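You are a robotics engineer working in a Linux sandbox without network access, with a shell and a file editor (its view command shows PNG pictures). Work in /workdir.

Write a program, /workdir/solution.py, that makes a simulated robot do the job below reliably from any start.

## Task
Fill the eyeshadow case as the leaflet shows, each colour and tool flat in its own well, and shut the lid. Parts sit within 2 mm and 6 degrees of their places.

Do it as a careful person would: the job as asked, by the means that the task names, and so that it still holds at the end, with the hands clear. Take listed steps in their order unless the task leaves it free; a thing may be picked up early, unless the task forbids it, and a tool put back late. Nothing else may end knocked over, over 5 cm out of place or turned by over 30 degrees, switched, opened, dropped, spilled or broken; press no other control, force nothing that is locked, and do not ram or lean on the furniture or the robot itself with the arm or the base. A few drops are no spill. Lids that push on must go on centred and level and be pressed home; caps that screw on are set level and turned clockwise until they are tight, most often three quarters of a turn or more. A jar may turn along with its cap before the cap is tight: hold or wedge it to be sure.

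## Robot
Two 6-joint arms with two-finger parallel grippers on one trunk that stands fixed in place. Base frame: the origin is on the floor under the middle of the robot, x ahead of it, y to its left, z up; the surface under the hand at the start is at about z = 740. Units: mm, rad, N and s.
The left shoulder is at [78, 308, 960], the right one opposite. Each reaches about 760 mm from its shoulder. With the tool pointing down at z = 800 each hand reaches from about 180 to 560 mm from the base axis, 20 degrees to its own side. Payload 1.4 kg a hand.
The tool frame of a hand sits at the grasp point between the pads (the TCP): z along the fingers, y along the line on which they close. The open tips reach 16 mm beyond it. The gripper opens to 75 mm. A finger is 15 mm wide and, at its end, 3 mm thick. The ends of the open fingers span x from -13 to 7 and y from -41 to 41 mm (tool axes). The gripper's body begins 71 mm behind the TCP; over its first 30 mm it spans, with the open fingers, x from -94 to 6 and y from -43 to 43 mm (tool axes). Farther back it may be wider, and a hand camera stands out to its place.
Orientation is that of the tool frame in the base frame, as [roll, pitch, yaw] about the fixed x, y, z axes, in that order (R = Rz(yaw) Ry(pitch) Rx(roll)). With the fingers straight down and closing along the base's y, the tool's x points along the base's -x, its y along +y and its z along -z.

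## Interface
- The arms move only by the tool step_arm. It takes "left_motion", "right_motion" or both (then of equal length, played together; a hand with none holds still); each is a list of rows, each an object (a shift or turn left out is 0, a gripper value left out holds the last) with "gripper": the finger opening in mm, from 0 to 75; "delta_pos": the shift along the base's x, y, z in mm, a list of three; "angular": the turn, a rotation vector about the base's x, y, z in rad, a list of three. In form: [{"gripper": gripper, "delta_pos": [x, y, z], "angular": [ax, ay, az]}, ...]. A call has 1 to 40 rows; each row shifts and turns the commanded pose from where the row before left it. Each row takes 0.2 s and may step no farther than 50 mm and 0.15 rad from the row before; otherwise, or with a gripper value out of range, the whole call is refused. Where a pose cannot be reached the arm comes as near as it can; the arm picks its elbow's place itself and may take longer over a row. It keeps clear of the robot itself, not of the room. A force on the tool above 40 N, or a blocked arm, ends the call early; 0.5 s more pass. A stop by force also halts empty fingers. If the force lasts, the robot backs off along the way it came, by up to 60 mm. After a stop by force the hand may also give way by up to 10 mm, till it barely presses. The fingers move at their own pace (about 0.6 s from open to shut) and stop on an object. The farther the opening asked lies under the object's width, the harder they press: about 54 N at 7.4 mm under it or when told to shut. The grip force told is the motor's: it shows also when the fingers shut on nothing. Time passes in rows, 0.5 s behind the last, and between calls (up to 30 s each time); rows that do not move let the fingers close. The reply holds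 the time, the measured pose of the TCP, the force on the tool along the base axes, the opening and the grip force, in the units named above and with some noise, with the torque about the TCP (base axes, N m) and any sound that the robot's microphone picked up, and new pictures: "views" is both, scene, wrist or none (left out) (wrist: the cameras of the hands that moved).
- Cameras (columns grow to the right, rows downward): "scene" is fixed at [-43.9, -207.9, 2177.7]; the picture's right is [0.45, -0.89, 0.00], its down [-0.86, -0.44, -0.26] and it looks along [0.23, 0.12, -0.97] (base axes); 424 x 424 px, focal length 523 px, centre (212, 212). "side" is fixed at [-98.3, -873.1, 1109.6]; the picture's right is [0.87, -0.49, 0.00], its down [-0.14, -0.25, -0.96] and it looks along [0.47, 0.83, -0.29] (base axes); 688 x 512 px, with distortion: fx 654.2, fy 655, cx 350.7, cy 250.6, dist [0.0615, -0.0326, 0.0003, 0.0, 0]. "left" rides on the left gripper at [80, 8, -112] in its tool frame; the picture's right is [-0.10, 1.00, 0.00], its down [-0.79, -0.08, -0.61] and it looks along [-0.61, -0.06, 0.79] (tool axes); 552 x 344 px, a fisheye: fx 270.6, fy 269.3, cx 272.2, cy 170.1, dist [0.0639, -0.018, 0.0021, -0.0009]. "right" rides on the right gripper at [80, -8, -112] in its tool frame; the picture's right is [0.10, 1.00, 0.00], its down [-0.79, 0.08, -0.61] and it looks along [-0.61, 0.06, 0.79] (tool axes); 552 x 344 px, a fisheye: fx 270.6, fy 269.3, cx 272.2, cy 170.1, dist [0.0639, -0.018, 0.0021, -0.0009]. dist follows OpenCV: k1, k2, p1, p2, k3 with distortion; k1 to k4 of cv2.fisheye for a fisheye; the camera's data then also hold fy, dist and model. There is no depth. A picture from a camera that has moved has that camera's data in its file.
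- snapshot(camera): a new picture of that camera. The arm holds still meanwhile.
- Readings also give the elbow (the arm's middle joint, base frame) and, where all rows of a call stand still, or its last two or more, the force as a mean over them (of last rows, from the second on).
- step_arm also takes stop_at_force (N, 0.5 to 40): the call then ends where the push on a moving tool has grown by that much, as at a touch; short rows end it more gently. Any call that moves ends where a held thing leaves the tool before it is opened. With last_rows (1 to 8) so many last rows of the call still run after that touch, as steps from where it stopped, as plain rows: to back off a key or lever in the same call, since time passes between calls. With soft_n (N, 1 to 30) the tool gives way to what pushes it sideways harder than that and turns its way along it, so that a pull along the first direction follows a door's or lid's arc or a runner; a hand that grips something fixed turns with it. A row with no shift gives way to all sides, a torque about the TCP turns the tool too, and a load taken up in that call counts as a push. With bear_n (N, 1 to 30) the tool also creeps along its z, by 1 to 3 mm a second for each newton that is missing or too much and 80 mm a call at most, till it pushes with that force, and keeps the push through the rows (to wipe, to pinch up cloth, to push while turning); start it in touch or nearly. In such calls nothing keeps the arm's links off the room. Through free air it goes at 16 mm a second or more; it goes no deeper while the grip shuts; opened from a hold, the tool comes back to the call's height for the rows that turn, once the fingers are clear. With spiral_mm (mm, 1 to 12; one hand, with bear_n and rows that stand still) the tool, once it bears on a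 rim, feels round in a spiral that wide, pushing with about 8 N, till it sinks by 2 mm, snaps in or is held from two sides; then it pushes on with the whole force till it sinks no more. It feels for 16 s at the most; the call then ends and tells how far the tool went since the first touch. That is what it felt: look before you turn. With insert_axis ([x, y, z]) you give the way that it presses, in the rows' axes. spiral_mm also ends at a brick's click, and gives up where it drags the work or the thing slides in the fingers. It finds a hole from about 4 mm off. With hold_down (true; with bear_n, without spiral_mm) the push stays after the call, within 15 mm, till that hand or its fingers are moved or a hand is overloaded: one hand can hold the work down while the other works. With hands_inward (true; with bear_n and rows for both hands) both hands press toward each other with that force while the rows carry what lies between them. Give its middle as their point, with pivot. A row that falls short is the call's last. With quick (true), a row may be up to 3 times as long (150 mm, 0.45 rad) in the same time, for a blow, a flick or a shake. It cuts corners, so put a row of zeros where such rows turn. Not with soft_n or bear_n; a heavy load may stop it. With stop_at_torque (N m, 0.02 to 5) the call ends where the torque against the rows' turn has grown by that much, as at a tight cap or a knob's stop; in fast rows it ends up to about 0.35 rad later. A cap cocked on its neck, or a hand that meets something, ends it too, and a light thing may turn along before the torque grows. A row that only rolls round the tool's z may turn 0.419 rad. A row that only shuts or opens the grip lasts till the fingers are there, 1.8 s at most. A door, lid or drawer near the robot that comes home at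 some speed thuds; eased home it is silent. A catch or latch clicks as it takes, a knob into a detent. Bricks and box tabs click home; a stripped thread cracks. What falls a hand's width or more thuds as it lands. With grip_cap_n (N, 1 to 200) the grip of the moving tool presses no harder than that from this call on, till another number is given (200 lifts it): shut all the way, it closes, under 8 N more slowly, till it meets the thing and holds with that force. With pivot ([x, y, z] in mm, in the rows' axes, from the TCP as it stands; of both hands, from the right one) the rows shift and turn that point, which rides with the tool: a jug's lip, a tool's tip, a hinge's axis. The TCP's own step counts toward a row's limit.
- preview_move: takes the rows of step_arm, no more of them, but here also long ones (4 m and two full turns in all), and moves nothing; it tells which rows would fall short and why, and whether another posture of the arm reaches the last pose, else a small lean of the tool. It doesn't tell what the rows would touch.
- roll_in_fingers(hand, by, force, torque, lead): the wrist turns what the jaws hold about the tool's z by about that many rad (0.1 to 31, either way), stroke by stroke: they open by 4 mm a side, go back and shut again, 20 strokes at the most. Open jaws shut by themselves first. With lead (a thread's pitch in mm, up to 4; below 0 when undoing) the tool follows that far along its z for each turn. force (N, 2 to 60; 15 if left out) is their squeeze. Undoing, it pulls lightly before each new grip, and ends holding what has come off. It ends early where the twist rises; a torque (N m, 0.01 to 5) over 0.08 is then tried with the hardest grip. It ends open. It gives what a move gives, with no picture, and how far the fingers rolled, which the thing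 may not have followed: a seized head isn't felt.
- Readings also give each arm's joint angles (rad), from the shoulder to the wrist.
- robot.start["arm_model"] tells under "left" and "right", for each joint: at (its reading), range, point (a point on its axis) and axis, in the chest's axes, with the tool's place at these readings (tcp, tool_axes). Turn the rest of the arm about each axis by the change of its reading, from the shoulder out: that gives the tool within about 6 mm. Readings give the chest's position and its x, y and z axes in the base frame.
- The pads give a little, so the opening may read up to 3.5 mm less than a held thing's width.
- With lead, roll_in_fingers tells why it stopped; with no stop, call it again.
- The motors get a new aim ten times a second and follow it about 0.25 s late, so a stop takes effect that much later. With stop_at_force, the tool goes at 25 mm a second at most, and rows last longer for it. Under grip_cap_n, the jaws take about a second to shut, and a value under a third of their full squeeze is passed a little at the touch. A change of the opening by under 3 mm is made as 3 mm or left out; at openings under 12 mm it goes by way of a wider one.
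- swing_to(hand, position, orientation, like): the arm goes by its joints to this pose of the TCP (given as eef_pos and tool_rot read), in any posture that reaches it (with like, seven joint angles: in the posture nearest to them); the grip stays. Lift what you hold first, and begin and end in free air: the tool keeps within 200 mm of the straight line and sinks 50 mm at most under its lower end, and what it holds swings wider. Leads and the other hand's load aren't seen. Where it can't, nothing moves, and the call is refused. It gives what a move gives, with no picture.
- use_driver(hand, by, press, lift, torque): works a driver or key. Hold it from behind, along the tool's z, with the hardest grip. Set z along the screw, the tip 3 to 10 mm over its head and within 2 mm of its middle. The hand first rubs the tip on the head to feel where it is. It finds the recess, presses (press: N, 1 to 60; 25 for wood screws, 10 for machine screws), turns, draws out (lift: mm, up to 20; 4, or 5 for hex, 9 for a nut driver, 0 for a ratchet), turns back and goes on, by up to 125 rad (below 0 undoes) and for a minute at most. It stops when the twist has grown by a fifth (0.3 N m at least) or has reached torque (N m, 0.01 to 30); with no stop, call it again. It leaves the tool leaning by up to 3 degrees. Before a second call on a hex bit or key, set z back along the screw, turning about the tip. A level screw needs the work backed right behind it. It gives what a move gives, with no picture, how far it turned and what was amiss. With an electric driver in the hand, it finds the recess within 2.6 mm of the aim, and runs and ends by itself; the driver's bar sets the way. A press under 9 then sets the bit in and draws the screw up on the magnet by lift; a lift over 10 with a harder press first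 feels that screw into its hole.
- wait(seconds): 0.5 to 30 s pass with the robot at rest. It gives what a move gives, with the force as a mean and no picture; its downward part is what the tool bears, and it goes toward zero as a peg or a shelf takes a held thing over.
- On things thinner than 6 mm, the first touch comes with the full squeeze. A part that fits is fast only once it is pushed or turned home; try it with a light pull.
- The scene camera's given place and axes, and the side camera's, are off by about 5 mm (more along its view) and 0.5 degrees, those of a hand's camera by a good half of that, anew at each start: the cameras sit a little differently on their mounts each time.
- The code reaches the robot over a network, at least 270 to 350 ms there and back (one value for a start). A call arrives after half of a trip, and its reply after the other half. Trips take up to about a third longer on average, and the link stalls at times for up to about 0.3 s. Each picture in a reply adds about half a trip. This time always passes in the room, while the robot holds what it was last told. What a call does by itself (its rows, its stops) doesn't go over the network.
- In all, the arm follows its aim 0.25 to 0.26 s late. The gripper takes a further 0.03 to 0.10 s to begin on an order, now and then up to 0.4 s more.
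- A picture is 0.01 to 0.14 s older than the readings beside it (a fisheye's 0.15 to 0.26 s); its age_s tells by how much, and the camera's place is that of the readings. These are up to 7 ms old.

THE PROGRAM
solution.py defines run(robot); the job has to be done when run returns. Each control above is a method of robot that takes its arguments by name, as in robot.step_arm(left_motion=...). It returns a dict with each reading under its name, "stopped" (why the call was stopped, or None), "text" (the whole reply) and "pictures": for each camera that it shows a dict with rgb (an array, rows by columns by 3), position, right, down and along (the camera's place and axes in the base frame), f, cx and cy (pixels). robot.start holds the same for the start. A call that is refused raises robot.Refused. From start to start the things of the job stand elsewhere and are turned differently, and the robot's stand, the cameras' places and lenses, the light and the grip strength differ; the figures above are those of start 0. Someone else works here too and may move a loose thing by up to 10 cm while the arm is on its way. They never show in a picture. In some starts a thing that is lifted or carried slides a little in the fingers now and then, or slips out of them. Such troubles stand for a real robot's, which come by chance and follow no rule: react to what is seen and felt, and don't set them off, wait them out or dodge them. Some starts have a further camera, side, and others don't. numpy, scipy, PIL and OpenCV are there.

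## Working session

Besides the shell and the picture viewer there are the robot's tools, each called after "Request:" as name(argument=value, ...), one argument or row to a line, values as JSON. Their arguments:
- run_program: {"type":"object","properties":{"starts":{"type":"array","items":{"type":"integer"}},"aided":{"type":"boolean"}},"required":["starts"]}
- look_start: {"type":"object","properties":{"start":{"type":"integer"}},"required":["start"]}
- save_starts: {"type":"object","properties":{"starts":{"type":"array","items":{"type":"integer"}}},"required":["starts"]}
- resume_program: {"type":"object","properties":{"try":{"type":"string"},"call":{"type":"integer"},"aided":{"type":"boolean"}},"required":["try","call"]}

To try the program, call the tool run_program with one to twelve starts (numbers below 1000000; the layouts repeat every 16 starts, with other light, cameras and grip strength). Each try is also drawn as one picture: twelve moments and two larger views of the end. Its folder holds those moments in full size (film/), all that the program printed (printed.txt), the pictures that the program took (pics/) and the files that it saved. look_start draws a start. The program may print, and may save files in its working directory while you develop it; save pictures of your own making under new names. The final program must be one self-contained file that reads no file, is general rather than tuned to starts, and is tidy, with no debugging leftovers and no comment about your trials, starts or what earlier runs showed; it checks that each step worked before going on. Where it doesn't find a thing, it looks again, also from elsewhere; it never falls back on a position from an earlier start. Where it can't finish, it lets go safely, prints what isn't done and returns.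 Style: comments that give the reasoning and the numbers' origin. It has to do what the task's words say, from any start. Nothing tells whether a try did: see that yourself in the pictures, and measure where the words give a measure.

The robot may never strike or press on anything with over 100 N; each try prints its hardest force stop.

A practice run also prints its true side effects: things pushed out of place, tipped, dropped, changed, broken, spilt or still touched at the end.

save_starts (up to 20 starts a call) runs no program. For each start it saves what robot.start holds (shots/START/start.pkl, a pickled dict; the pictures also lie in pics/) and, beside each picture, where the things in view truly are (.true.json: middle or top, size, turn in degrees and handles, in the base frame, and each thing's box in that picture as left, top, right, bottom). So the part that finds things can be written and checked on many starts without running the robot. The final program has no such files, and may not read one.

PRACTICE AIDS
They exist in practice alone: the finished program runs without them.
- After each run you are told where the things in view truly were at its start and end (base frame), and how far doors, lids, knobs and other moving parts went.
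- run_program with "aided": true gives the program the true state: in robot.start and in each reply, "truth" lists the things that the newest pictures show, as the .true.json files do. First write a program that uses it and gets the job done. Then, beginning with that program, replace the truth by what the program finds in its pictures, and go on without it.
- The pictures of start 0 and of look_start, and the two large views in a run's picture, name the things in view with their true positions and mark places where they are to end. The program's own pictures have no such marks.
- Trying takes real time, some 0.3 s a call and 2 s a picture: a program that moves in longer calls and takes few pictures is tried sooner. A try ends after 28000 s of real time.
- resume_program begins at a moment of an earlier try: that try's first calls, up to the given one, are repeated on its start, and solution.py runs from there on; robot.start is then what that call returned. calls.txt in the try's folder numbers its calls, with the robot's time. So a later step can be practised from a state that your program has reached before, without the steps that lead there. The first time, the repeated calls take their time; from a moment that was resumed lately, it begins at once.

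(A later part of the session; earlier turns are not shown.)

```bash
cd /workdir; for s in 26 106; do echo == $s; grep -v " note \|calibrated\|not still" runs/034_start$s/log.txt | cut -c1-160 | grep -v "plan purple inf" | head -48; done; cat dev/p5_room.py; grep -n -B1 -A22 "^def finger_corners" dev/p2_model.py
```

```text
== 26
31 104 found purple [253.44 315.13 -10.63] [-0. -0.  1.] -19.60 True 2.12
31 104 shove -0.96 [253.44 315.13 -10.63] [255.52 291.3   -5.61] [239.43 382.9   -5.61] [ 0.83 -0.12 -0.54] [0.53 0.44 0.72] 2.21
34 122 shove sight ([ 6.59 -1.48 -0.  ] -0.37 0.92)
34 122 FAILED purple no hand can take the purple
34 122 END cpu 56.04
== 106
31 109 found purple [252.82 314.99 -10.65] [-0. -0.  1.] -19.60 True 2.15
31 109 shove -1.39 [252.82 314.99 -10.65] [254.87 291.16  -5.61] [238.87 382.77  -5.61] [ 0.83 -0.12 -0.54] [0.54 0.44 0.72] 3.18
34 126 shove sight ([ 4.57 -0.56 -0.  ] -0.50 0.98)
34 126 shove 8.92 [252.82 314.99 -10.65] [244.95 290.15  -6.66] [258.03 382.22  -6.66] [ 0.77 -0.11 -0.63] [ 0.62 -0.09  0.78] 4.75
36 135 shove sight ([ 1.57 -1.14 -0.  ] -0.42 1.00)
37 138   settle [-1.07 -1.28 -6.98] [ -2.62 -33.88  48.84 -24.94  -2.9   -2.3 ] [  2. -15.  31. -15.   6.   6.] [ 0.  1. -1.  0.  0.  0.]
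38 140   scrape [ 0.42 -1.39 -0.56] [ -2.62  44.25 -40.66  41.    -2.9    3.83] [ -6.  29. -31.  32. -13.  -2.]
39 143   scrape [-1.77 -0.21  5.94] [ -0.78  35.74 -64.84  22.18  -1.04   2.57] [ -5.  17. -52.  31. -11.  -6.]
40 146   scrape [ 4.15 -0.92 14.1 ] [ -0.73 -10.64  10.44  -9.59   0.73   2.74] [-5. -3. -6.  2. -9. -6.]
41 150   scrape [ 2.5  -0.9   3.04] [ -0.76  23.9  -36.51  51.93   1.25   3.42] [ -5.  40. -23.  40.  -8.  -5.]
42 153   scrape [ 4.92 -1.31  3.56] [ -0.86 -12.74  15.26  24.78   2.35   8.11] [-4.  5. -3. 38. -7.  0.]
43 156   scrape [ 1.95 -2.13 -0.15] [-2.97 20.68 -9.34 29.23 -0.5   9.78] [-7. 37.  5. 38. -9.  2.]
44 159   scrape [ 0.18 -2.47 -5.6 ] [-4.57 -9.12 13.25  8.55 -4.65  1.48] [ -9.   8.  -4.  21. -15.  -5.]
45 162   scrape [-1.54 -7.95 -5.24] [-10.03  14.36 -10.     8.41   5.46   3.85] [-14.  15.   8.  14.  -4.  -4.]
46 164   scrape [ 0.93 -9.46 -4.99] [-10.03 -22.5   35.46 -11.43  13.36   3.18] [-14.  -7.  19.   0.   4.  -5.]
46 164 shoved [ 0.48 -9.49 -4.99]
50 173 found purple [256.51 324.06 -10.63] [-0.  0.  1.] -19.60 True 1.71
50 173 shove 7.27 [256.51 324.06 -10.63] [248.97 299.12  -6.66] [259.56 381.44  -6.66] [ 0.77 -0.1  -0.63] [ 0.62 -0.08  0.78] 6.88
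52 187 shove sight ([ 5.   -0.22 -0.  ] -0.40 1.00)
53 190   settle [ 0.42 -0.3  -3.16] [ -0.93 -31.74  53.32 -22.37  -2.34  -3.12] [  3. -11.  39. -15.   5.   6.] [ 0.  1. -1.  0.  0.  0.]
54 194   scrape [11.01 -1.06 11.38] [ -0.93  41.25 -35.56 115.54  -2.87  10.53] [ -3.  57. -22. 106. -13.   2.]
55 196   scrape [ 0.12 -9.74 -6.79] [-14.23   0.48  -1.38  25.42  -2.41   4.64] [-18.  15.  10.  36. -11.   0.]
56 199   scrape [-2.05 -0.99 -3.3 ] [  1.26  18.58 -13.12  -5.43  12.75   4.36] [-3. -3.  2.  3.  3. -5.]
57 202   scrape [ 2.25 -0.27  6.49] [-0.12  0.39 14.09 -9.79  0.36  3.26] [ -4. -18.  21. -14.  -3.  -5.]
58 206   scrape [ 3.54 -0.2   2.98] [-0.67  8.63  2.35 25.35 -2.95 12.47] [ -5.  28.  14.  16. -13.   4.]
59 208   scrape [ 4.64 -1.18  3.  ] [-0.85  3.84 15.97 24.82  1.76  1.54] [-5. 22. 31. 32. -8.  7.]
60 211   scrape [ 4.1  -1.61  2.26] [-2.75 14.43  5.2  33.76 -3.62  0.37] [ -7.  31.  22.  39. -13.  -5.]
61 213   scrape [ 2.86  2.19 -1.05] [ 2.03  0.13 21.77 15.68 -5.27  0.58] [ -2.  23.  25.  33. -12.  -6.]
62 215   scrape [ 0.04 -1.56 -6.37] [-3.98  8.56  1.82 21.2  -7.59  4.78] [ -8.  27.  15.  30. -16.  -4.]
62 215 shoved [-0.04 -1.56 -6.37]
70 234 found purple [268.64 348.01 -10.62] [ 0. -0.  1.] -19.60 True 2.15
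70 234 shove 12.31 [268.64 348.01 -10.62] [262.98 322.73  -7.5 ] [267.89 375.5   -7.5 ] [ 0.82 -0.08 -0.57] [ 0.57 -0.05  0.82] 4.80
72 246 shove sight ([ 3.63  2.34 -0.  ] -0.45 1.00)
72 246 FAILED purple no hand can take the purple
72 246 END cpu 80.58


# ---------------------------------------------------------------- what the hands must keep off

TIP = 17.1  # where the fingers touch: 1 mm beyond their given length
HINGE, LID_LENGTH, LID_OPEN = np.array([83.0, 0, 4.0]), 160.0, rad(150)


def finger_points(width):
    """Points on the fingers, in the tool frame: the tips, the slanting rear edge, the front edge and the back."""
    one = [[x, y, TIP] for x in (6.2, 1, -4.3) for y in (0, 2.8)]
    one += [[-9, 0, 10], [-14, 0, 4], [-14, 4.5, 4], [-29, 0, -13], [-29, 7.5, -13], [-54, 2, -40], [-54, 19, -40]]
    one += [[6.2, 0, 11], [6.2, 0, 6], [6.2, 4.5, 6], [6.2, 0, -1], [6.3, 0, -13], [6.3, 7.5, -13], [6.4, 14, -30], [6.5, 21, -45]]
    return np.concatenate([(np.array(one) + [0, width / 2, 0]) * [1, side, 1] for side in (-1, 1)])


def body_points(width):
    """Points on the gripper's body, its motor and the camera on its stalk."""
    half = max(43, width / 2 + 28)
    points = [[x, y, z] for x in (8, -43, -94) for y in (-half, 0, half) for z in (-65, -100)]
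    points += [[-44 + x, y, z] for x, y in ((45, 0), (-45, 0), (0, 45), (0, -45)) for z in (-150, -210)]
    return np.array(points + [[80 + x, y, -112 + z] for x, z in ((-16, 10), (10, 18), (20, -8)) for y in (-22, 22)])


HAND = np.concatenate([finger_points(50), body_points(50)])


class Room:
    """The fixed things round the case, and the loose ones as last seen."""

    def __init__(self, leaflet, bases):
        self.leaflet, self.bases = leaflet, np.array(bases)
        self.loose, self.filled = [], []
        self.lid_open = True

    def stand(self, X):
        """Distance of points from the arms' swivels, and from the plate 63 mm under these that juts 110 mm ahead."""
        ahead = (X - self.bases[0]) @ np.cross(unit(self.bases[0] - self.bases[1]), UP)
        swivels = [np.linalg.norm((X - base)[..., :2], axis=-1) - 72 for base in self.bases]
        return np.minimum.reduce([np.maximum(ahead - 110, X[..., 2] - self.bases[0, 2] + 63), *swivels])

    def fixed(self, X):
        """Distance of points from leaflet, tool rests, tray, lid and the robot itself."""
        x, y, z = np.moveaxis(X, -1, 0)
        u, v, w = np.moveaxis((X - self.leaflet[0] - UP * TABLE_Z) @ turn([0, 0, self.leaflet[1]]), -1, 0)
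        parts = [np.maximum.reduce([w * np.cos(LEAN) - u * np.sin(LEAN), np.abs(v) - LEAFLET[0] / 2, w - LEAFLET[1]]),
                 np.maximum.reduce([outside(X, *RESTS), 14 - np.abs(y - RESTS[:, 1].mean()), z - 1]),
                 np.maximum.reduce([y + 368, 85 - x, z - 25]), self.stand(X)]
        if self.lid_open:
            X = case.local(X)
            above = (X - HINGE) @ [-np.sin(LID_OPEN), 0, -np.cos(LID_OPEN)]
            parts.append(np.maximum(outside(X, np.array([HINGE[0], -CASE[1]]), np.array([232, CASE[1]])), above - 3))
        return np.minimum.reduce(parts)

    def gap(self, X, but=None):
        """Distance of points from everything but the ground and the thing at the place `but`."""
        gap = self.fixed(X)
        middle = X.reshape(-1, 3).mean(0)
        span = np.linalg.norm(X - middle, axis=-1).max()
        for shape, p, R in [(f.shape, f.p, f.R) for f in self.loose] + [(SHAPE[name], *case.seat(name)) for name in self.filled]:
            if np.linalg.norm(p - middle) < span + 45 and (but is None or np.linalg.norm(p - but) > 14):
                gap = np.minimum(gap, shape.distance(X, p, R))
        return gap

    def crowding(self, p, R, width, but=None, low=False):
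        """A cost for how near a hand comes to things; infinite where it would touch. `low`: the tips work on the ground."""
        fingers, body = (p + points @ R.T for points in (finger_points(width), body_points(width)))
        X = np.concatenate([fingers, body])
        gap = np.minimum(self.gap(X, but), X[:, 2] - ground(X, 3) + np.r_[np.full(len(fingers), 99.0 * low), np.zeros(len(body))])
        tight = min(gap[:len(fingers)].min() + 2, gap[len(fingers):].min() - 2)
        return np.inf if tight < 0 else 6 * max(0, 1 - tight / 9) ** 2
194-
195:def finger_corners(width, side):
196-    """Corners of one finger in the tool frame: the tip's three, its back's knee and heel, the pad's heel."""
197-    corners = [[6.15, 0, 14.4], [6.15, 2.8, 14.4], [-4.3, 0, 14.4], [6.35, 7.47, -12.8], [6.5, 20.7, -45],
198-               [-53.9, 2.5, -40]]
199-    return (np.array(corners) + [0, width / 2, 0]) * [1, side, 1]
200-
201-
202-def finger_outline(width):
203-    lines = []
204-    for side in (-1, 1):
205-        inner, outer, rear, knee, heel, pad = finger_corners(width, side)
206-        lines += [trace(inner, outer, UP, 7)[2:5], trace(outer, knee, [0, side, 0], 12)[1:],
207-                  trace(knee, heel, [0, side, 0], 16), trace(rear - [0, 0.8 * side, 0], pad, [0, -side, 0], 26)[5:]]
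208-    return np.concatenate(lines)
```

```bash
cd /workdir && cut -c1-260 runs/034_start26/log.txt | head -20; cat dev/p8_find.py
```

```text
22 55 calibrated left 0.90 [ 12.3  -23.42  -0.81  -1.1    0.54  -0.83  -6.73  -1.66   8.19   0.01  -0.84  -0.47   0.77  -0.87  -2.53   0.47   0.07  -0.16]
22 55 note ((blue -31 226 1 0 2.0) (green 19 236 1 0 2.1) (teal 70 207 1 0 2.0) (brown -38 354 -5 83 2.6) (white 121 208 6 94 3.2) (champagne 33 596 4 37 4.5))
22 55 note ((blue -31 225 1 0 1.8) (teal 71 206 1 0 1.7) (green 19 235 1 0 1.8) (white 122 206 6 89 4.9))
22 55 note ()
22 55 note ((champagne -180 140 6 100 4.1))
22 55 note ((teal 71 206 1 0 1.7) (green 19 235 2 0 1.7) (metal 78 147 21 63 4.8) (metal 105 201 3 8 4.6))
24 80 note ((purple 254 313 -11 0 1.7) (yellow 199 196 1 0 2.4) (grey 129 207 1 0 3.7))
26 86 note ((blue -32 227 1 0 2.4) (green 17 237 1 0 2.2) (metal -138 224 -11 0 2.7) (brown -39 355 -5 82 2.8) (pink -126 301 -6 90 3.0) (grey 125 208 1 0 4.0))
28 95 note ((blue -31 225 1 0 1.9) (green 19 235 1 0 2.0) (teal 71 206 1 0 1.9) (grey 127 206 2 4 3.2))
31 104 note ((purple 253 315 -11 0 2.1))
31 104 found purple [253.44 315.13 -10.63] [-0. -0.  1.] -19.60 True 2.12
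31 104 plan purple inf None False
31 104 plan purple inf None False
31 104 shove -0.96 [253.44 315.13 -10.63] [255.52 291.3   -5.61] [239.43 382.9   -5.61] [ 0.83 -0.12 -0.54] [0.53 0.44 0.72] 2.21
33 121 not still [-1.9   0.34 -4.49]
34 122 shove sight ([ 6.59 -1.48 -0.  ] -0.37 0.92)
34 122 FAILED purple no hand can take the purple
34 122 END cpu 56.04


# ---------------------------------------------------------------- seeing where things are

class Finder(Mover):
    """The arms as carriers of their cameras, and a memory of what these have seen."""

    def __init__(self, robot):
        super().__init__(robot)
        self.seen = []  # for each loose thing its possible poses, best first
        self.carried = set()  # the names of those that have been picked up

    def set_up(self):
        for arm in self.arms:
            self.park(arm)
        for _ in range(3):
            p, yaw, leaflet, score = find_station(self.robot.snapshot(camera="scene")["pictures"]["scene"])
            if score > 0.45:
                break
        else:
            raise Stuck("the case is not in the scene camera's picture")
        LOG('station', p, yaw, leaflet, score) #DEV
        for arm in self.arms:
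            arm.origin, arm.yaw = p, yaw
        case.p, case.R = np.zeros(3), np.eye(3)
        self.room = Room(leaflet, [arm.base() for arm in self.arms])
        for arm in self.arms:
            self.calibrate(arm)

    def calibrate(self, arm):
        """Learn the arm's and the camera's errors: from the fingers over the light board, then from the case."""
        def from_above(x, y, z, yaw, opening, pitch=0):
            p = np.array([x, y * arm.side, z], float)
            poses = [(p, tool_axes(arm.bearing(p) + yaw * arm.side, rad(a))) for a in range(pitch, 50, 4)]
            self.travel(arm, *min(poses, key=lambda pose: arm.effort(*pose)), opening)
            return self.look(arm)

        fingers = [from_above(-30, 250, 110, 0.3, 75)]
        self.grip(arm, 30)
        fingers.append(self.look(arm))
        arm.find_fingers(fingers[0])
        # The first picture has to show an end of the case, or it could be anywhere along its sides.
        for first in ((-40, 150, 150, 0, 75), (-20, 190, 190, -0.6, 75), (-70, 90, 190, 0.6, 75)):
            arm.errors[:12], cases = 0, []
            for stop in (first, (-10, 60, 75, 0.8, 45), (0, 40, 70, -0.5, 45), (-10, 110, 65, 1.3, 45),
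                         (10, 100, 100, -1.0, 45), (30, 10, 60, 0.2, 45, 24), (20, 130, 50, 0.4, 45)):
                cases.append(from_above(*stop))
                arm.find_case(cases[-1], 64 if len(cases) == 1 else 24)
                arm.calibrate(cases, fingers, (14, 8, 5))
            support = arm.calibrate(cases, fingers, (3, 3))
            LOG('calibrated', arm.name, support, arm.errors) #DEV
            if support > 0.75:
                break
        else:
            raise Stuck(f"the {arm.name} camera does not agree with its arm")
        arm.learnt, arm.lens = arm.errors.copy(), cases[-1]
        for view in fingers[:1] + cases[::2]:
            arm.place(view)
            view.board = board_colour(view) if board_colour(view) is not None else view.board
            self.note(view)
        for x, y in ((235, 250), (-70, 280), (-90, 90)):
            self.note(self.look_at(arm, np.array([x, y * arm.side, BOARD_Z]), 270))

    def note(self, view, near=None, radius=0.0):
        """Enter the things in a picture, or those round a place; better sights replace earlier ones of the same spot."""
        # The leaflet's drawings and the robot's own parts can look like pans.
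        found = [fits for fits in find_pans(view, near, radius) + find_tools(view)
                 if self.room.fixed(view.on_level(view.pixel(fits[0].p), TABLE_Z + 20)) > -8 and not self.at_home(fits[0])]
        for fits in found:
            self.weigh(fits)
            # From behind, a pan on its rim mirrors other colours; that sight must not keep out the one of its face.
            same = [old for old in self.seen if np.linalg.norm(old[0].p - fits[0].p) < 14]
            worse = [old for old in same if fits[0].doubt < old[0].doubt + 1.5 * (near is not None)]
            if all(old in worse or old[0].name != fits[0].name for old in same):
                self.seen = [old for old in self.seen if old not in worse] + [fits]
        self.forget()
        LOG('note', [(f[0].name, *f[0].p.round().astype(int).tolist(), round(np.degrees(f[0].tilt)), str(round(f[0].doubt, 1))) for f in found if f[0].doubt < 5]) #DEV
        return found

    def at_home(self, fit):
        """Whether a sight is of a thing that is known to be in its well."""
        view = fit.sights[-1].view
        spot = view.on_level(view.pixel(fit.p), WELL_Z + HEIGHT)
        return any(SHAPE[name].distance(spot, *case.seat(name)) < 1 + 6 * SHAPE[name].tool for name in self.room.filled)

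    def weigh(self, fits):
        """Add to each sight what else is known."""
        for fit in fits:
            # Once the true white or grey is in its well, what looks like it can only be a pan's bare back.
            if fit.name in NEUTRAL and fit.name in self.room.filled:
                fit.name = "metal"
            # The case's dark slots make shapes of their own. Little lies on it but what has been carried there.
            unlikely = case.distance(fit.p) < 0 and (fit.name not in self.carried or fit.tilt > 0.9)
            fit.doubt += 3 * (self.room.fixed(fit.p) < -3 or unlikely)

    def expect(self, fit, name, p, R):
        """Enter a thing where it has just been let go, to be looked for there first, and from its powder's side."""
        guess = copy.copy(fit)
        if fit.name == "metal":
            p, R = p - HEIGHT * R[:, 2], R * [1, -1, -1]
        guess.name, guess.p, guess.R, guess.sights, guess.doubt, guess.flat = name, p, R, [], 3.9, False
        self.seen.append([guess])
        self.forget()

    def forget(self, place=None):
        """Drop what was seen at a place, and renew the list of what the hands must keep off."""
        if place is not None:
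            self.seen = [fits for fits in self.seen if np.linalg.norm((fits[0].p - place)[:2]) > 14]
        best = {fit.name: fit for fit in sorted((fits[0] for fits in self.seen), key=lambda f: -f.doubt) if fit.name not in self.room.filled}
        self.room.loose = [f[0] for f in self.seen if f[0].doubt < (5 if f[0] is best.get(f[0].name) else 3)]

    def nearer_arm(self, p):
        return min(self.arms, key=lambda arm: np.linalg.norm((p - arm.base())[:2]) - 60 * (arm is self.busy))

    def inspect(self, fits):
        """Look at a thing from near, and from a second side if one picture leaves its pose open. None if it is gone."""
        arm, earlier = self.nearer_arm(fits[0].p), [copy.copy(sight) for sight in fits[0].sights[-1:]]
        arm.errors = arm.learnt.copy()
        # The earlier sight may be from afar and from the other arm, yet it helps to tell which way a pan leans.
        for sight in earlier:
            sight.sway = 4.0
        sights, eyes, chances = earlier[:], [sight.view.p for sight in earlier], 1 + (fits[0].doubt < 4)
        for _ in range(4):
            place, rivals = fits[0].p, [f for f in fits if f.cost < fits[0].cost + 12]
            self.forget(place)
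            self.room.loose.append(fits[0])
            try:
                view = self.look_at(arm, place, facing=[f.R[:, 2] for f in rivals[:2]], avoid=eyes, opening=max(arm.opening, 45))
            except Stuck:
                return None
            eyes.append(view.p)
            new = [f for f in self.note(view, place, 110) if np.linalg.norm(f[0].p - place) < 16]
            chances = np.inf if new else chances - 1
            if not chances:
                return None
            if not new:
                continue
            new = min(new, key=lambda f: f[0].doubt + (f[0].name != fits[0].name))
            shape = new[0].shape
            if new[0].flat and fits[0].flat and new[0].name == fits[0].name != "metal" and new[0].floor == fits[0].floor:
                return new[0]
            if shape is not fits[0].shape:
                sights, fits = [], []
            sights.append(new[0].sights[-1])
            joint = [rest(shape, sights, f.p, f.R) for f in new + fits * (not shape.tool)]
            fits = distinct(f for f in joint if f and f.support > 0.7 and named(f).name != "well")
            self.weigh(fits)
            if not fits:
                fits, sights = new, sights[-1:]
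            elif sum(s not in earlier for s in sights) > 1:
                break
        self.forget(fits[0].p)
        self.seen.append(fits[:1])
        self.forget()
        return fits[0]

    def search(self, last):
        """Pictures that between them show each spot in reach from above and, for a pan on its rim, from six sides.

        Each is the one that shows the most of what is yet unseen; spots near a thing's `last` place count most.
        """
        def grid(xs, ys, z):
            return np.array([[x, y, z] for x in xs for y in ys], float)

        X = grid(range(-150, 341, 35), range(-490, 491, 35), BOARD_Z)
        X = X[(self.room.fixed(X + 12 * UP) > 0) & (np.min([np.linalg.norm(X - a.base(), axis=1) for a in self.arms], 0) < 760)]
        sides = np.array([UP, *map(heading, np.arange(6) * np.pi / 3)])
        unseen = (0.05 + np.exp(-np.square(X - last).sum(1) / 130 ** 2))[:, None] * [8, 1, 1, 1, 1, 1, 1]
        stops = []
        for arm in self.arms:
            arm.errors = arm.learnt.copy()
            for p in grid(range(-150, 271, 105), range(-525, 526, 105), 70):
                for R in (tool_axes(arm.bearing(p) + rad(a), rad(b)) for a in (0, -55, 55, -100, 100) for b in (-25, 0, 20, 40)):
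                    if arm.effort(p, R) < 5 and self.room.crowding(p - 10 * UP, R, 45) == 0:
                        eye, axes = arm.camera(arm.joints(p, R)[0])
                        clear = arm.lens.shows(arm.lens.pixel(X, eye, axes), 25) & (np.linalg.norm(eye - X, axis=1) < 310)
                        stops.append((arm, p, R, clear[:, None] & (unit(eye - X) @ sides.T > 0.48)))
        for _ in range(40):
            worth = [unseen[shown].sum() / (1 + np.linalg.norm(p - arm.pose()[0]) / 900 + 0.5 * (arm is not self.busy))
                     for arm, p, _, shown in stops]
            arm, p, R, shown = stops.pop(int(np.argmax(worth)))
            arm.errors = arm.learnt.copy()
            if self.travel(arm, p, R, 45):
                unseen[shown] *= 0.2
                yield self.look(arm)

    def find(self, name, last):
        """A thing's pose from near; or that of a pan of its shape which shows only its metal back.

        The longer the search, the more doubtful the sights that are followed up. Bare metal can look like white or
        grey, so white is taken late, and so is metal while one of the two is wanted.
        """
        def doubt(fit):
            extra = {name: 1.5 * (name == "white"), "metal": max(2, fit.doubt - 0.5) + 2 * (name in NEUTRAL and fit.flat)}
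            return fit.doubt + extra.get(fit.name, np.inf) if fit.shape is SHAPE[name] else np.inf

        views, limit, inspected = self.search(last), 4.5, []
        for _ in range(70):
            fits = min(self.seen, key=lambda fits: doubt(fits[0]), default=None)
            if fits and doubt(fits[0]) < limit:
                if fits[0] in inspected:
                    return fits[0]
                fit = self.inspect(fits)
                inspected.append(fit)
                if fit is None or fit.doubt > 5.5:
                    self.forget((fit or fits[0]).p)
                if fit is None and doubt(fits[0]) < 3.5:
                    views = self.search(fits[0].p)
                continue
            view = next(views, None)
            if view is None:
                break
            self.note(view)
            limit = min(limit + 0.2, 8)
        raise Stuck(f"the {name} is not to be seen")

    def trim(self, arm, view, but=None):
        return arm.trim(view, [name for name in WELL if name not in self.room.filled and name != but])

    def find_case(self, arm):
        """Look for the case from higher up, as far round its last place as it may have been moved."""
        for distance in (260, 330):
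            view = self.look_at(arm, case.p, distance)
            edge = placed(case_outline(case.local(view.p))[::3], np.zeros(3), case.R)
            case.p, yaw, _ = match(view, [(cv2.GaussianBlur(view.grey, (0, 0), 2), edge)], around(case.p[0], 120, 5),
                                   around(case.p[1], 120, 5), around(0, 0.6, 0.04), 6)
            case.R = turn(yaw * UP) @ case.R
            LOG('case found at', case.p, yaw) #DEV
            if self.trim(arm, view):
                return
        raise Stuck("the case is not to be seen")

    def sits(self, arm, view, name):
        """Whether a thing lies in its well, by this picture and, if that leaves it open, by more from other sides.

        In the well it has 1 mm of play. With an edge on the rim it would be 3.8 mm higher at that side.
        """
        shape, sights, eyes = SHAPE[name], [], []
        while True:
            fit = seated(self.trim(arm, view, name), name)
            if fit:
                sights += fit.sights
                amiss = misplaced(Fit(shape, sights, WELL[name], SEATED, AT_WELL, WELL_Z, 0.4, steady=True), name)
                LOG('sits?', name, len(sights), amiss, fit.p - WELL[name], np.degrees(fit.R[:2, 2]), fit.grow, fit.support) #DEV
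                # One picture cannot tell a raised end of a tool from one that lies aside.
                if len(sights) > shape.tool and amiss < 1.5 + 0.2 * len(sights):
                    self.forget(case.seat(name)[0])
                    self.room.filled.append(name)
                    return True
                if len(sights) > shape.tool and amiss > 5 - len(sights):
                    return False
            else: #DEV
                LOG('sits?', name, 'no outline') #DEV
            eyes.append(view.p)
            if len(eyes) == 2 + bool(sights):
                return False
            view = self.look_at(arm, case.seat(name)[0], 150, facing=[unit([-0.6, 0, 1])] * shape.tool, avoid=eyes, opening=max(arm.opening, 45))


AT_WELL = np.array([3, 3, 3, 12, 12, 4])


def seated(view, name):
    """A thing at its well, in a view that is relative to the case; None if it does not show there."""
    fit = view and follow(view, SHAPE[name], WELL[name], SEATED, (7, 4, 2.5), AT_WELL, floor=WELL_Z, dark=True)
    return fit if fit and fit.sights[0].shown > 0.6 and may_be(fit, name) else None


def misplaced(fit, name):
    """By how many mm a thing at its well is higher at one side, or off the middle.

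    A pan that is not home shows it by its tilt, a tool, whose thin tip can overhang the rim, by its place; so the
    other measure is given some grace.
    """
    rise, off = np.ptp(fit.shape.corners @ fit.R[2]), np.linalg.norm((fit.p - WELL[name])[:2])
    return max(rise - 0.9, off) if fit.shape.tool else max(rise, off - 0.7)
```

```bash
cd /workdir; ls; wc -l dev/p*.py; cat dev/p6_move.py
```

```text
dev
dev_010
dev_013
dev_016
dev_018
dev_019
dev_024
pics
runs
shots
solution.py
start0
tr.py
v
   237 dev/p1_core.py
   208 dev/p2_model.py
   257 dev/p3_arm.py
   332 dev/p4_pans.py
    71 dev/p5_room.py
   204 dev/p6_move.py
   293 dev/p7_plan.py
   276 dev/p8_find.py
   450 dev/p9_job.py
    21 dev/prof.py
  2349 total


# ---------------------------------------------------------------- moving

class Stuck(Exception):
    """A step cannot be done from where things are."""


class Mover:
    """The two arms, moved one at a time while the other waits at its side of the table."""

    def __init__(self, robot):
        self.robot = robot
        self.arms = [Arm(name, robot.start) for name in HANDS]
        self.room, self.busy, self.reply, self.clicked = None, None, robot.start, False

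    def note_reply(self, reply):
        self.reply = reply
        self.clicked |= "click" in reply["text"]
        for arm in self.arms:
            arm.read(reply)

    def send(self, arm, aims=(), still=0, opening=None, learn=0.25, **options):
        """Run the arm through these aims, then `still` rows with a new opening if given. False if it ended early."""
        before = arm.q
        pairs = arm.rows(aims, arm.opening) if len(aims) else []
        arm.opening = arm.opening if opening is None else float(np.clip(opening, 0, 75))
        pairs += [({"gripper": arm.opening}, pairs[-1][1] if pairs else arm.command)] * still
        arm.steps += len(pairs)
        for k in range(0, len(pairs), 40):
            self.note_reply(self.robot.step_arm(**{arm.name + "_motion": [row for row, _ in pairs[k:k + 40]]}, **options))
            # After a stop, or a row that fell short, the robot counts the next shift from about where the tool is.
            if self.reply["stopped"] or "out of reach" in self.reply["text"]:
                LOG('STOPPED', self.reply["stopped"], arm.name, arm.pose()[0], arm.pose()[1][:, 2], np.degrees(arm.q).round()) #DEV
                arm.command, arm.adrift = arm.chain.forward(arm.motors), True
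                return False
            arm.command = pairs[k:k + 40][-1][1]
        # A joint that has just moved trails its aim by its friction.
        lag = arm.aim - arm.motors
        for k, way in enumerate((-1, 1)):
            fresh = (way * (arm.q - before) > 0.004) & (not arm.adrift) & (way * lag > 0.1 * arm.FRICTION) & (way * lag < 2.2 * arm.FRICTION)
            arm.lag[k] += learn * fresh * (lag - arm.lag[k])
        return True

    def anchor(self, arm):
        """In free air: give the command as a whole pose, so that the robot and the program agree on it again."""
        p, R = arm.command
        try:
            self.note_reply(self.robot.swing_to(hand=arm.name, position=p.tolist(), like=self.reply[arm.name + "_joint angles"],
                                                orientation=Rotation.from_matrix(R).as_euler("xyz").tolist()))
            arm.adrift, arm.steps = bool(self.reply["stopped"]), 0
        except self.robot.Refused as why:
            LOG('anchor refused', why) #DEV
            pass

    def look(self, arm):
        """The view of a hand's camera. A picture is older than its readings, so the arm has to have stood still."""
        for _ in range(4):
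            before = arm.pose()[0]
            self.send(arm, still=1, learn=0, views="wrist")
            if arm.name in self.reply["pictures"] and np.linalg.norm(arm.pose()[0] - before) < 1.0:
                break
            LOG('not still', arm.pose()[0] - before) #DEV
        pictures = self.reply["pictures"] or self.robot.snapshot(camera=arm.name)["pictures"]
        return arm.view(pictures[arm.name])

    def grip(self, arm, opening):
        """Move the fingers alone. Their jolt shakes the joints toward the aim, so the aim is first set where they are."""
        self.send(arm, [arm.motors] * 2, still=2, opening=opening, learn=0)

    def glide(self, arm, p, R, speed=12):
        """One short move, with allowance for friction."""
        goal = arm.nearest(p, R)
        return self.send(arm, arm.paced([goal + arm.lead(goal - arm.q, 0.8)], speed), still=1)

    def settle(self, arm, p, R, beyond=0.0):
        """Come down on a pose from 7 mm over it, and go on for `beyond` mm.

        A joint that starts from rest jumps by a millimetre or two, but one that has run for a while trails its
        aim steadily. So each joint backs off and comes in from a known side, those not needed for sinking first.
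        Gives by how much the tool misses the pose, or None if the robot did not go through with the move.
        """
        goal = arm.nearest(p, R)
        down = arm.nearest(p - UP, R) - goal
        sinking = np.abs(down) > 0.0008
        way = np.where(sinking, np.sign(down), [1, 1, -1, 1, 1, 1])
        start = goal - way * np.maximum(7 * np.abs(down), 0.006 + 2 * arm.PLAY)
        ahead, behind = arm.lead(way), arm.lead(-way)
        first = start + np.where((arm.q - start) * way < -0.002, ahead, behind)
        count = max(2, int(np.linalg.norm(arm.pose()[0] - p) / 6))
        aims = [*np.linspace(arm.aim, first, count + 1)[1:], first]
        aims += [start + (goal - start) * np.where(sinking, k / 4, min(k / 2.5, 1)) + ahead for k in (0.3, 1, 2, 3, 4)]
        aims += [goal + ahead + down * sinking * depth for depth in np.linspace(0, beyond, int(np.ceil(beyond / 1.8)) + 1)[1:]]
        if not self.send(arm, aims, still=1, learn=0):
            arm.refused.append(goal)
            return None
        lag = arm.aim - arm.motors
        clean = (way * lag > 0) & (way * lag < 2.5 * arm.FRICTION) & (beyond == 0)
        for k, sense in enumerate((-1, 1)):
            arm.lag[k] += 0.5 * (clean & (way == sense)) * (lag - arm.lag[k])
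        LOG('  settle', (arm.pose()[0] - p) @ turn([0, 0, arm.bearing(p)]), (goal - arm.q) * 1e3, (lag * 1e3).round(), sinking * way) #DEV
        return arm.pose()[0] - p

    def drag(self, arm, point, shift, press, pull):
        """Slide a point that touches the case by a few mm, and end with these forces (N) downward and onward.

        The wrist's two soft joints make the shift, and the shoulder bears down. The other joints only take their
        share of the load, and so stay where their friction holds them.
        """
        levers, move = arm.levers(point), np.zeros(6)
        move[3:5] = np.linalg.solve(levers[3:5, :2].T, shift[:2])
        move[1] = -(move @ levers)[2] / levers[1, 2]
        lead = arm.lead(np.r_[0, -levers[1, 2], 0, move[3:5] / 4, 0])
        pressing = arm.motors + lead * [1, 1, 1, 0, 0, 1] + levers @ (-press * UP) / arm.STIFFNESS
        goal = arm.motors + move + lead + levers @ (pull * unit(shift) - press * UP) / arm.STIFFNESS
        return self.send(arm, np.linspace(pressing, goal, 8), still=2, learn=0)

    def scrape(self, arm, places, R):
        """Draw the fingertips along the ground, from place to place.

        At full stretch friction lifts them by up to a centimetre, so each step starts from the height as it reads.
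        The shoulder, with its lever of 700 mm, aims 5 mm too low, which bears down with about 1 N.
        """
        for last, p in zip([places[0], *places], places):
            goal = arm.nearest(p, R)
            goal[1] += arm.q[1] - arm.nearest(last, R)[1] + (arm.pose()[0][2] - last[2] + 5) / 700
            if not self.send(arm, arm.paced([goal + arm.lead(goal - arm.q)], 4), still=1, learn=0):
                break
            LOG('  scrape', (arm.pose()[0] - p) @ turn([0, 0, arm.bearing(p)]), (goal - arm.q) * 1e3, ((arm.aim - arm.motors) * 1e3).round()) #DEV

    def route(self, arm, p, R):
        """Joint poses that lead to a pose, as low as is clear: what slips out on the way should not fall far."""
        (here, axes), goal, width = arm.pose(), arm.nearest(p, R), max(arm.width, arm.opening)
        points = np.concatenate([finger_points(width), body_points(width)])
        best = (-np.inf, None)
        for height in (-99, 33, 39, 48, 62, 90, 130, 170):
            # It may have to keep in front of the lid, and away from the robot.
            for near, far in ((-np.inf, np.inf), (-np.inf, 20), (-40, 20)):
                ends = [(at + UP * max(0, height - at[2]), a) for at, a in ((here, axes), (p, R))]
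                between = [(np.r_[np.clip(at[0], near, far), at[1:]], a) for at, a in ends if not near < at[0] < far]
                corners = [arm.q] + [arm.nearest(*pose) for pose in ends[:1] + between + ends[1:]] + [goal]
                way = [q for a, b in zip(corners[1:-2], corners[2:-1]) for q in np.linspace(a, b, 14)]
                X = np.array([at + points @ a.T for at, a in map(arm.pose, way)])
                gap = np.minimum(self.room.gap(X), X[..., 2] - ground(X, 5)).min(1)
                gap = np.minimum(gap, [arm.leeway(q) + 9 for q in way])
                # The arm strays some 10 mm from a fast path; a held pan hangs 5 mm below the tips.
                spare = gap.min() - min(16, max(gap[0], 6) - 1, max(gap[-1], 6) - 1) if height < 0 else gap.min() - 16
                if spare >= 0 and (height > 0 or gap.min() > 14 or np.linalg.norm(p - here) < 25):
                    return corners[1:]
                if gap.min() > best[0] + 2 and height > 0:
                    best = (gap.min(), corners[1:])
        LOG('tight route', best[0]) #DEV
        return best[1]

    def travel(self, arm, p, R, opening=None):
        if self.busy not in (None, arm):
            self.park(self.busy)
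        self.busy = arm
        if opening is not None:
            arm.opening = float(opening)
        corners = self.route(arm, p, R)
        last = next((c for c in corners[-2::-1] if np.abs(c - corners[-1]).max() > 0.01), arm.q)
        # Coming down, the soft arm is late anyway; the allowance for friction is kept small.
        corners[-1] = corners[-1] + arm.lead(corners[-1] - last, 0.6)
        arrived = self.send(arm, arm.paced(corners, 42), still=1)
        if arrived and (arm.adrift or arm.steps > 150 and arm.opening > arm.width - 2):
            self.anchor(arm)
        elif not arrived and not self.reply["stopped"]:
            arm.refused.append(corners[-1])
        return arrived

    def park(self, arm):
        q = arm.chain.inverse(arm.chain.base * [1, 1, 0] + [170, 190 * arm.side, 930], tool_axes(0.84 * arm.side))[0]
        self.send(arm, arm.paced(self.route(arm, *arm.pose(q)) if self.room else [q], 45))
        self.busy = None

    def look_at(self, arm, target, distance=175, facing=(), avoid=(), opening=None):
        """A picture of a place. The camera should see the sides `facing`, and `avoid` looking as from these places."""
        place, _ = arm.mount()
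        width = arm.opening if opening is None else opening
        options = []
        for yaw in arm.bearing(target) + rad([0, -30, 30, -60, 60, -90, 90, -110, 110]):
            for pitch in rad([0, 15, 30, 42, -18, -36]):
                R = tool_axes(yaw, pitch)
                # The picture is free of the fingers up to 29 degrees from the tool's axis, and wide to the sides.
                for aside in (0, -0.5, 0.5):
                    sight = R @ unit([-0.33, aside, 1])
                    for far in (1, 1.25, 1.6, 2.1):
                        p = target - sight * distance * far - R @ place
                        cost = 3 * (far - 1) + abs(aside) + 0.2 * abs(wrap(yaw - arm.bearing(target)))
                        cost += sum(12 * max(0, 0.75 + sight @ n) for n in facing)
                        cost += sum(14 * max(0, 0.5 - np.linalg.norm(sight - unit(target - eye))) for eye in avoid)
                        options += [(cost, p, R)] * int(22 < p[2] < 260)
        best = (np.inf,)
        for cost, p, R in sorted(options, key=lambda option: option[0]):
            if cost > best[0]:
                break
            cost += 0.5 * arm.effort(p, R)
            if cost < best[0] and self.room.stand(np.linspace(p + R @ place, target, 20)).min() > 15:
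                best = min(best, (cost + 2 * self.room.crowding(p - 10 * UP, R, width), p, R), key=lambda option: option[0])
        if best[0] == np.inf:
            raise Stuck("there is no clear place to look from")
        self.travel(arm, *best[1:], opening)
        return self.look(arm)
```

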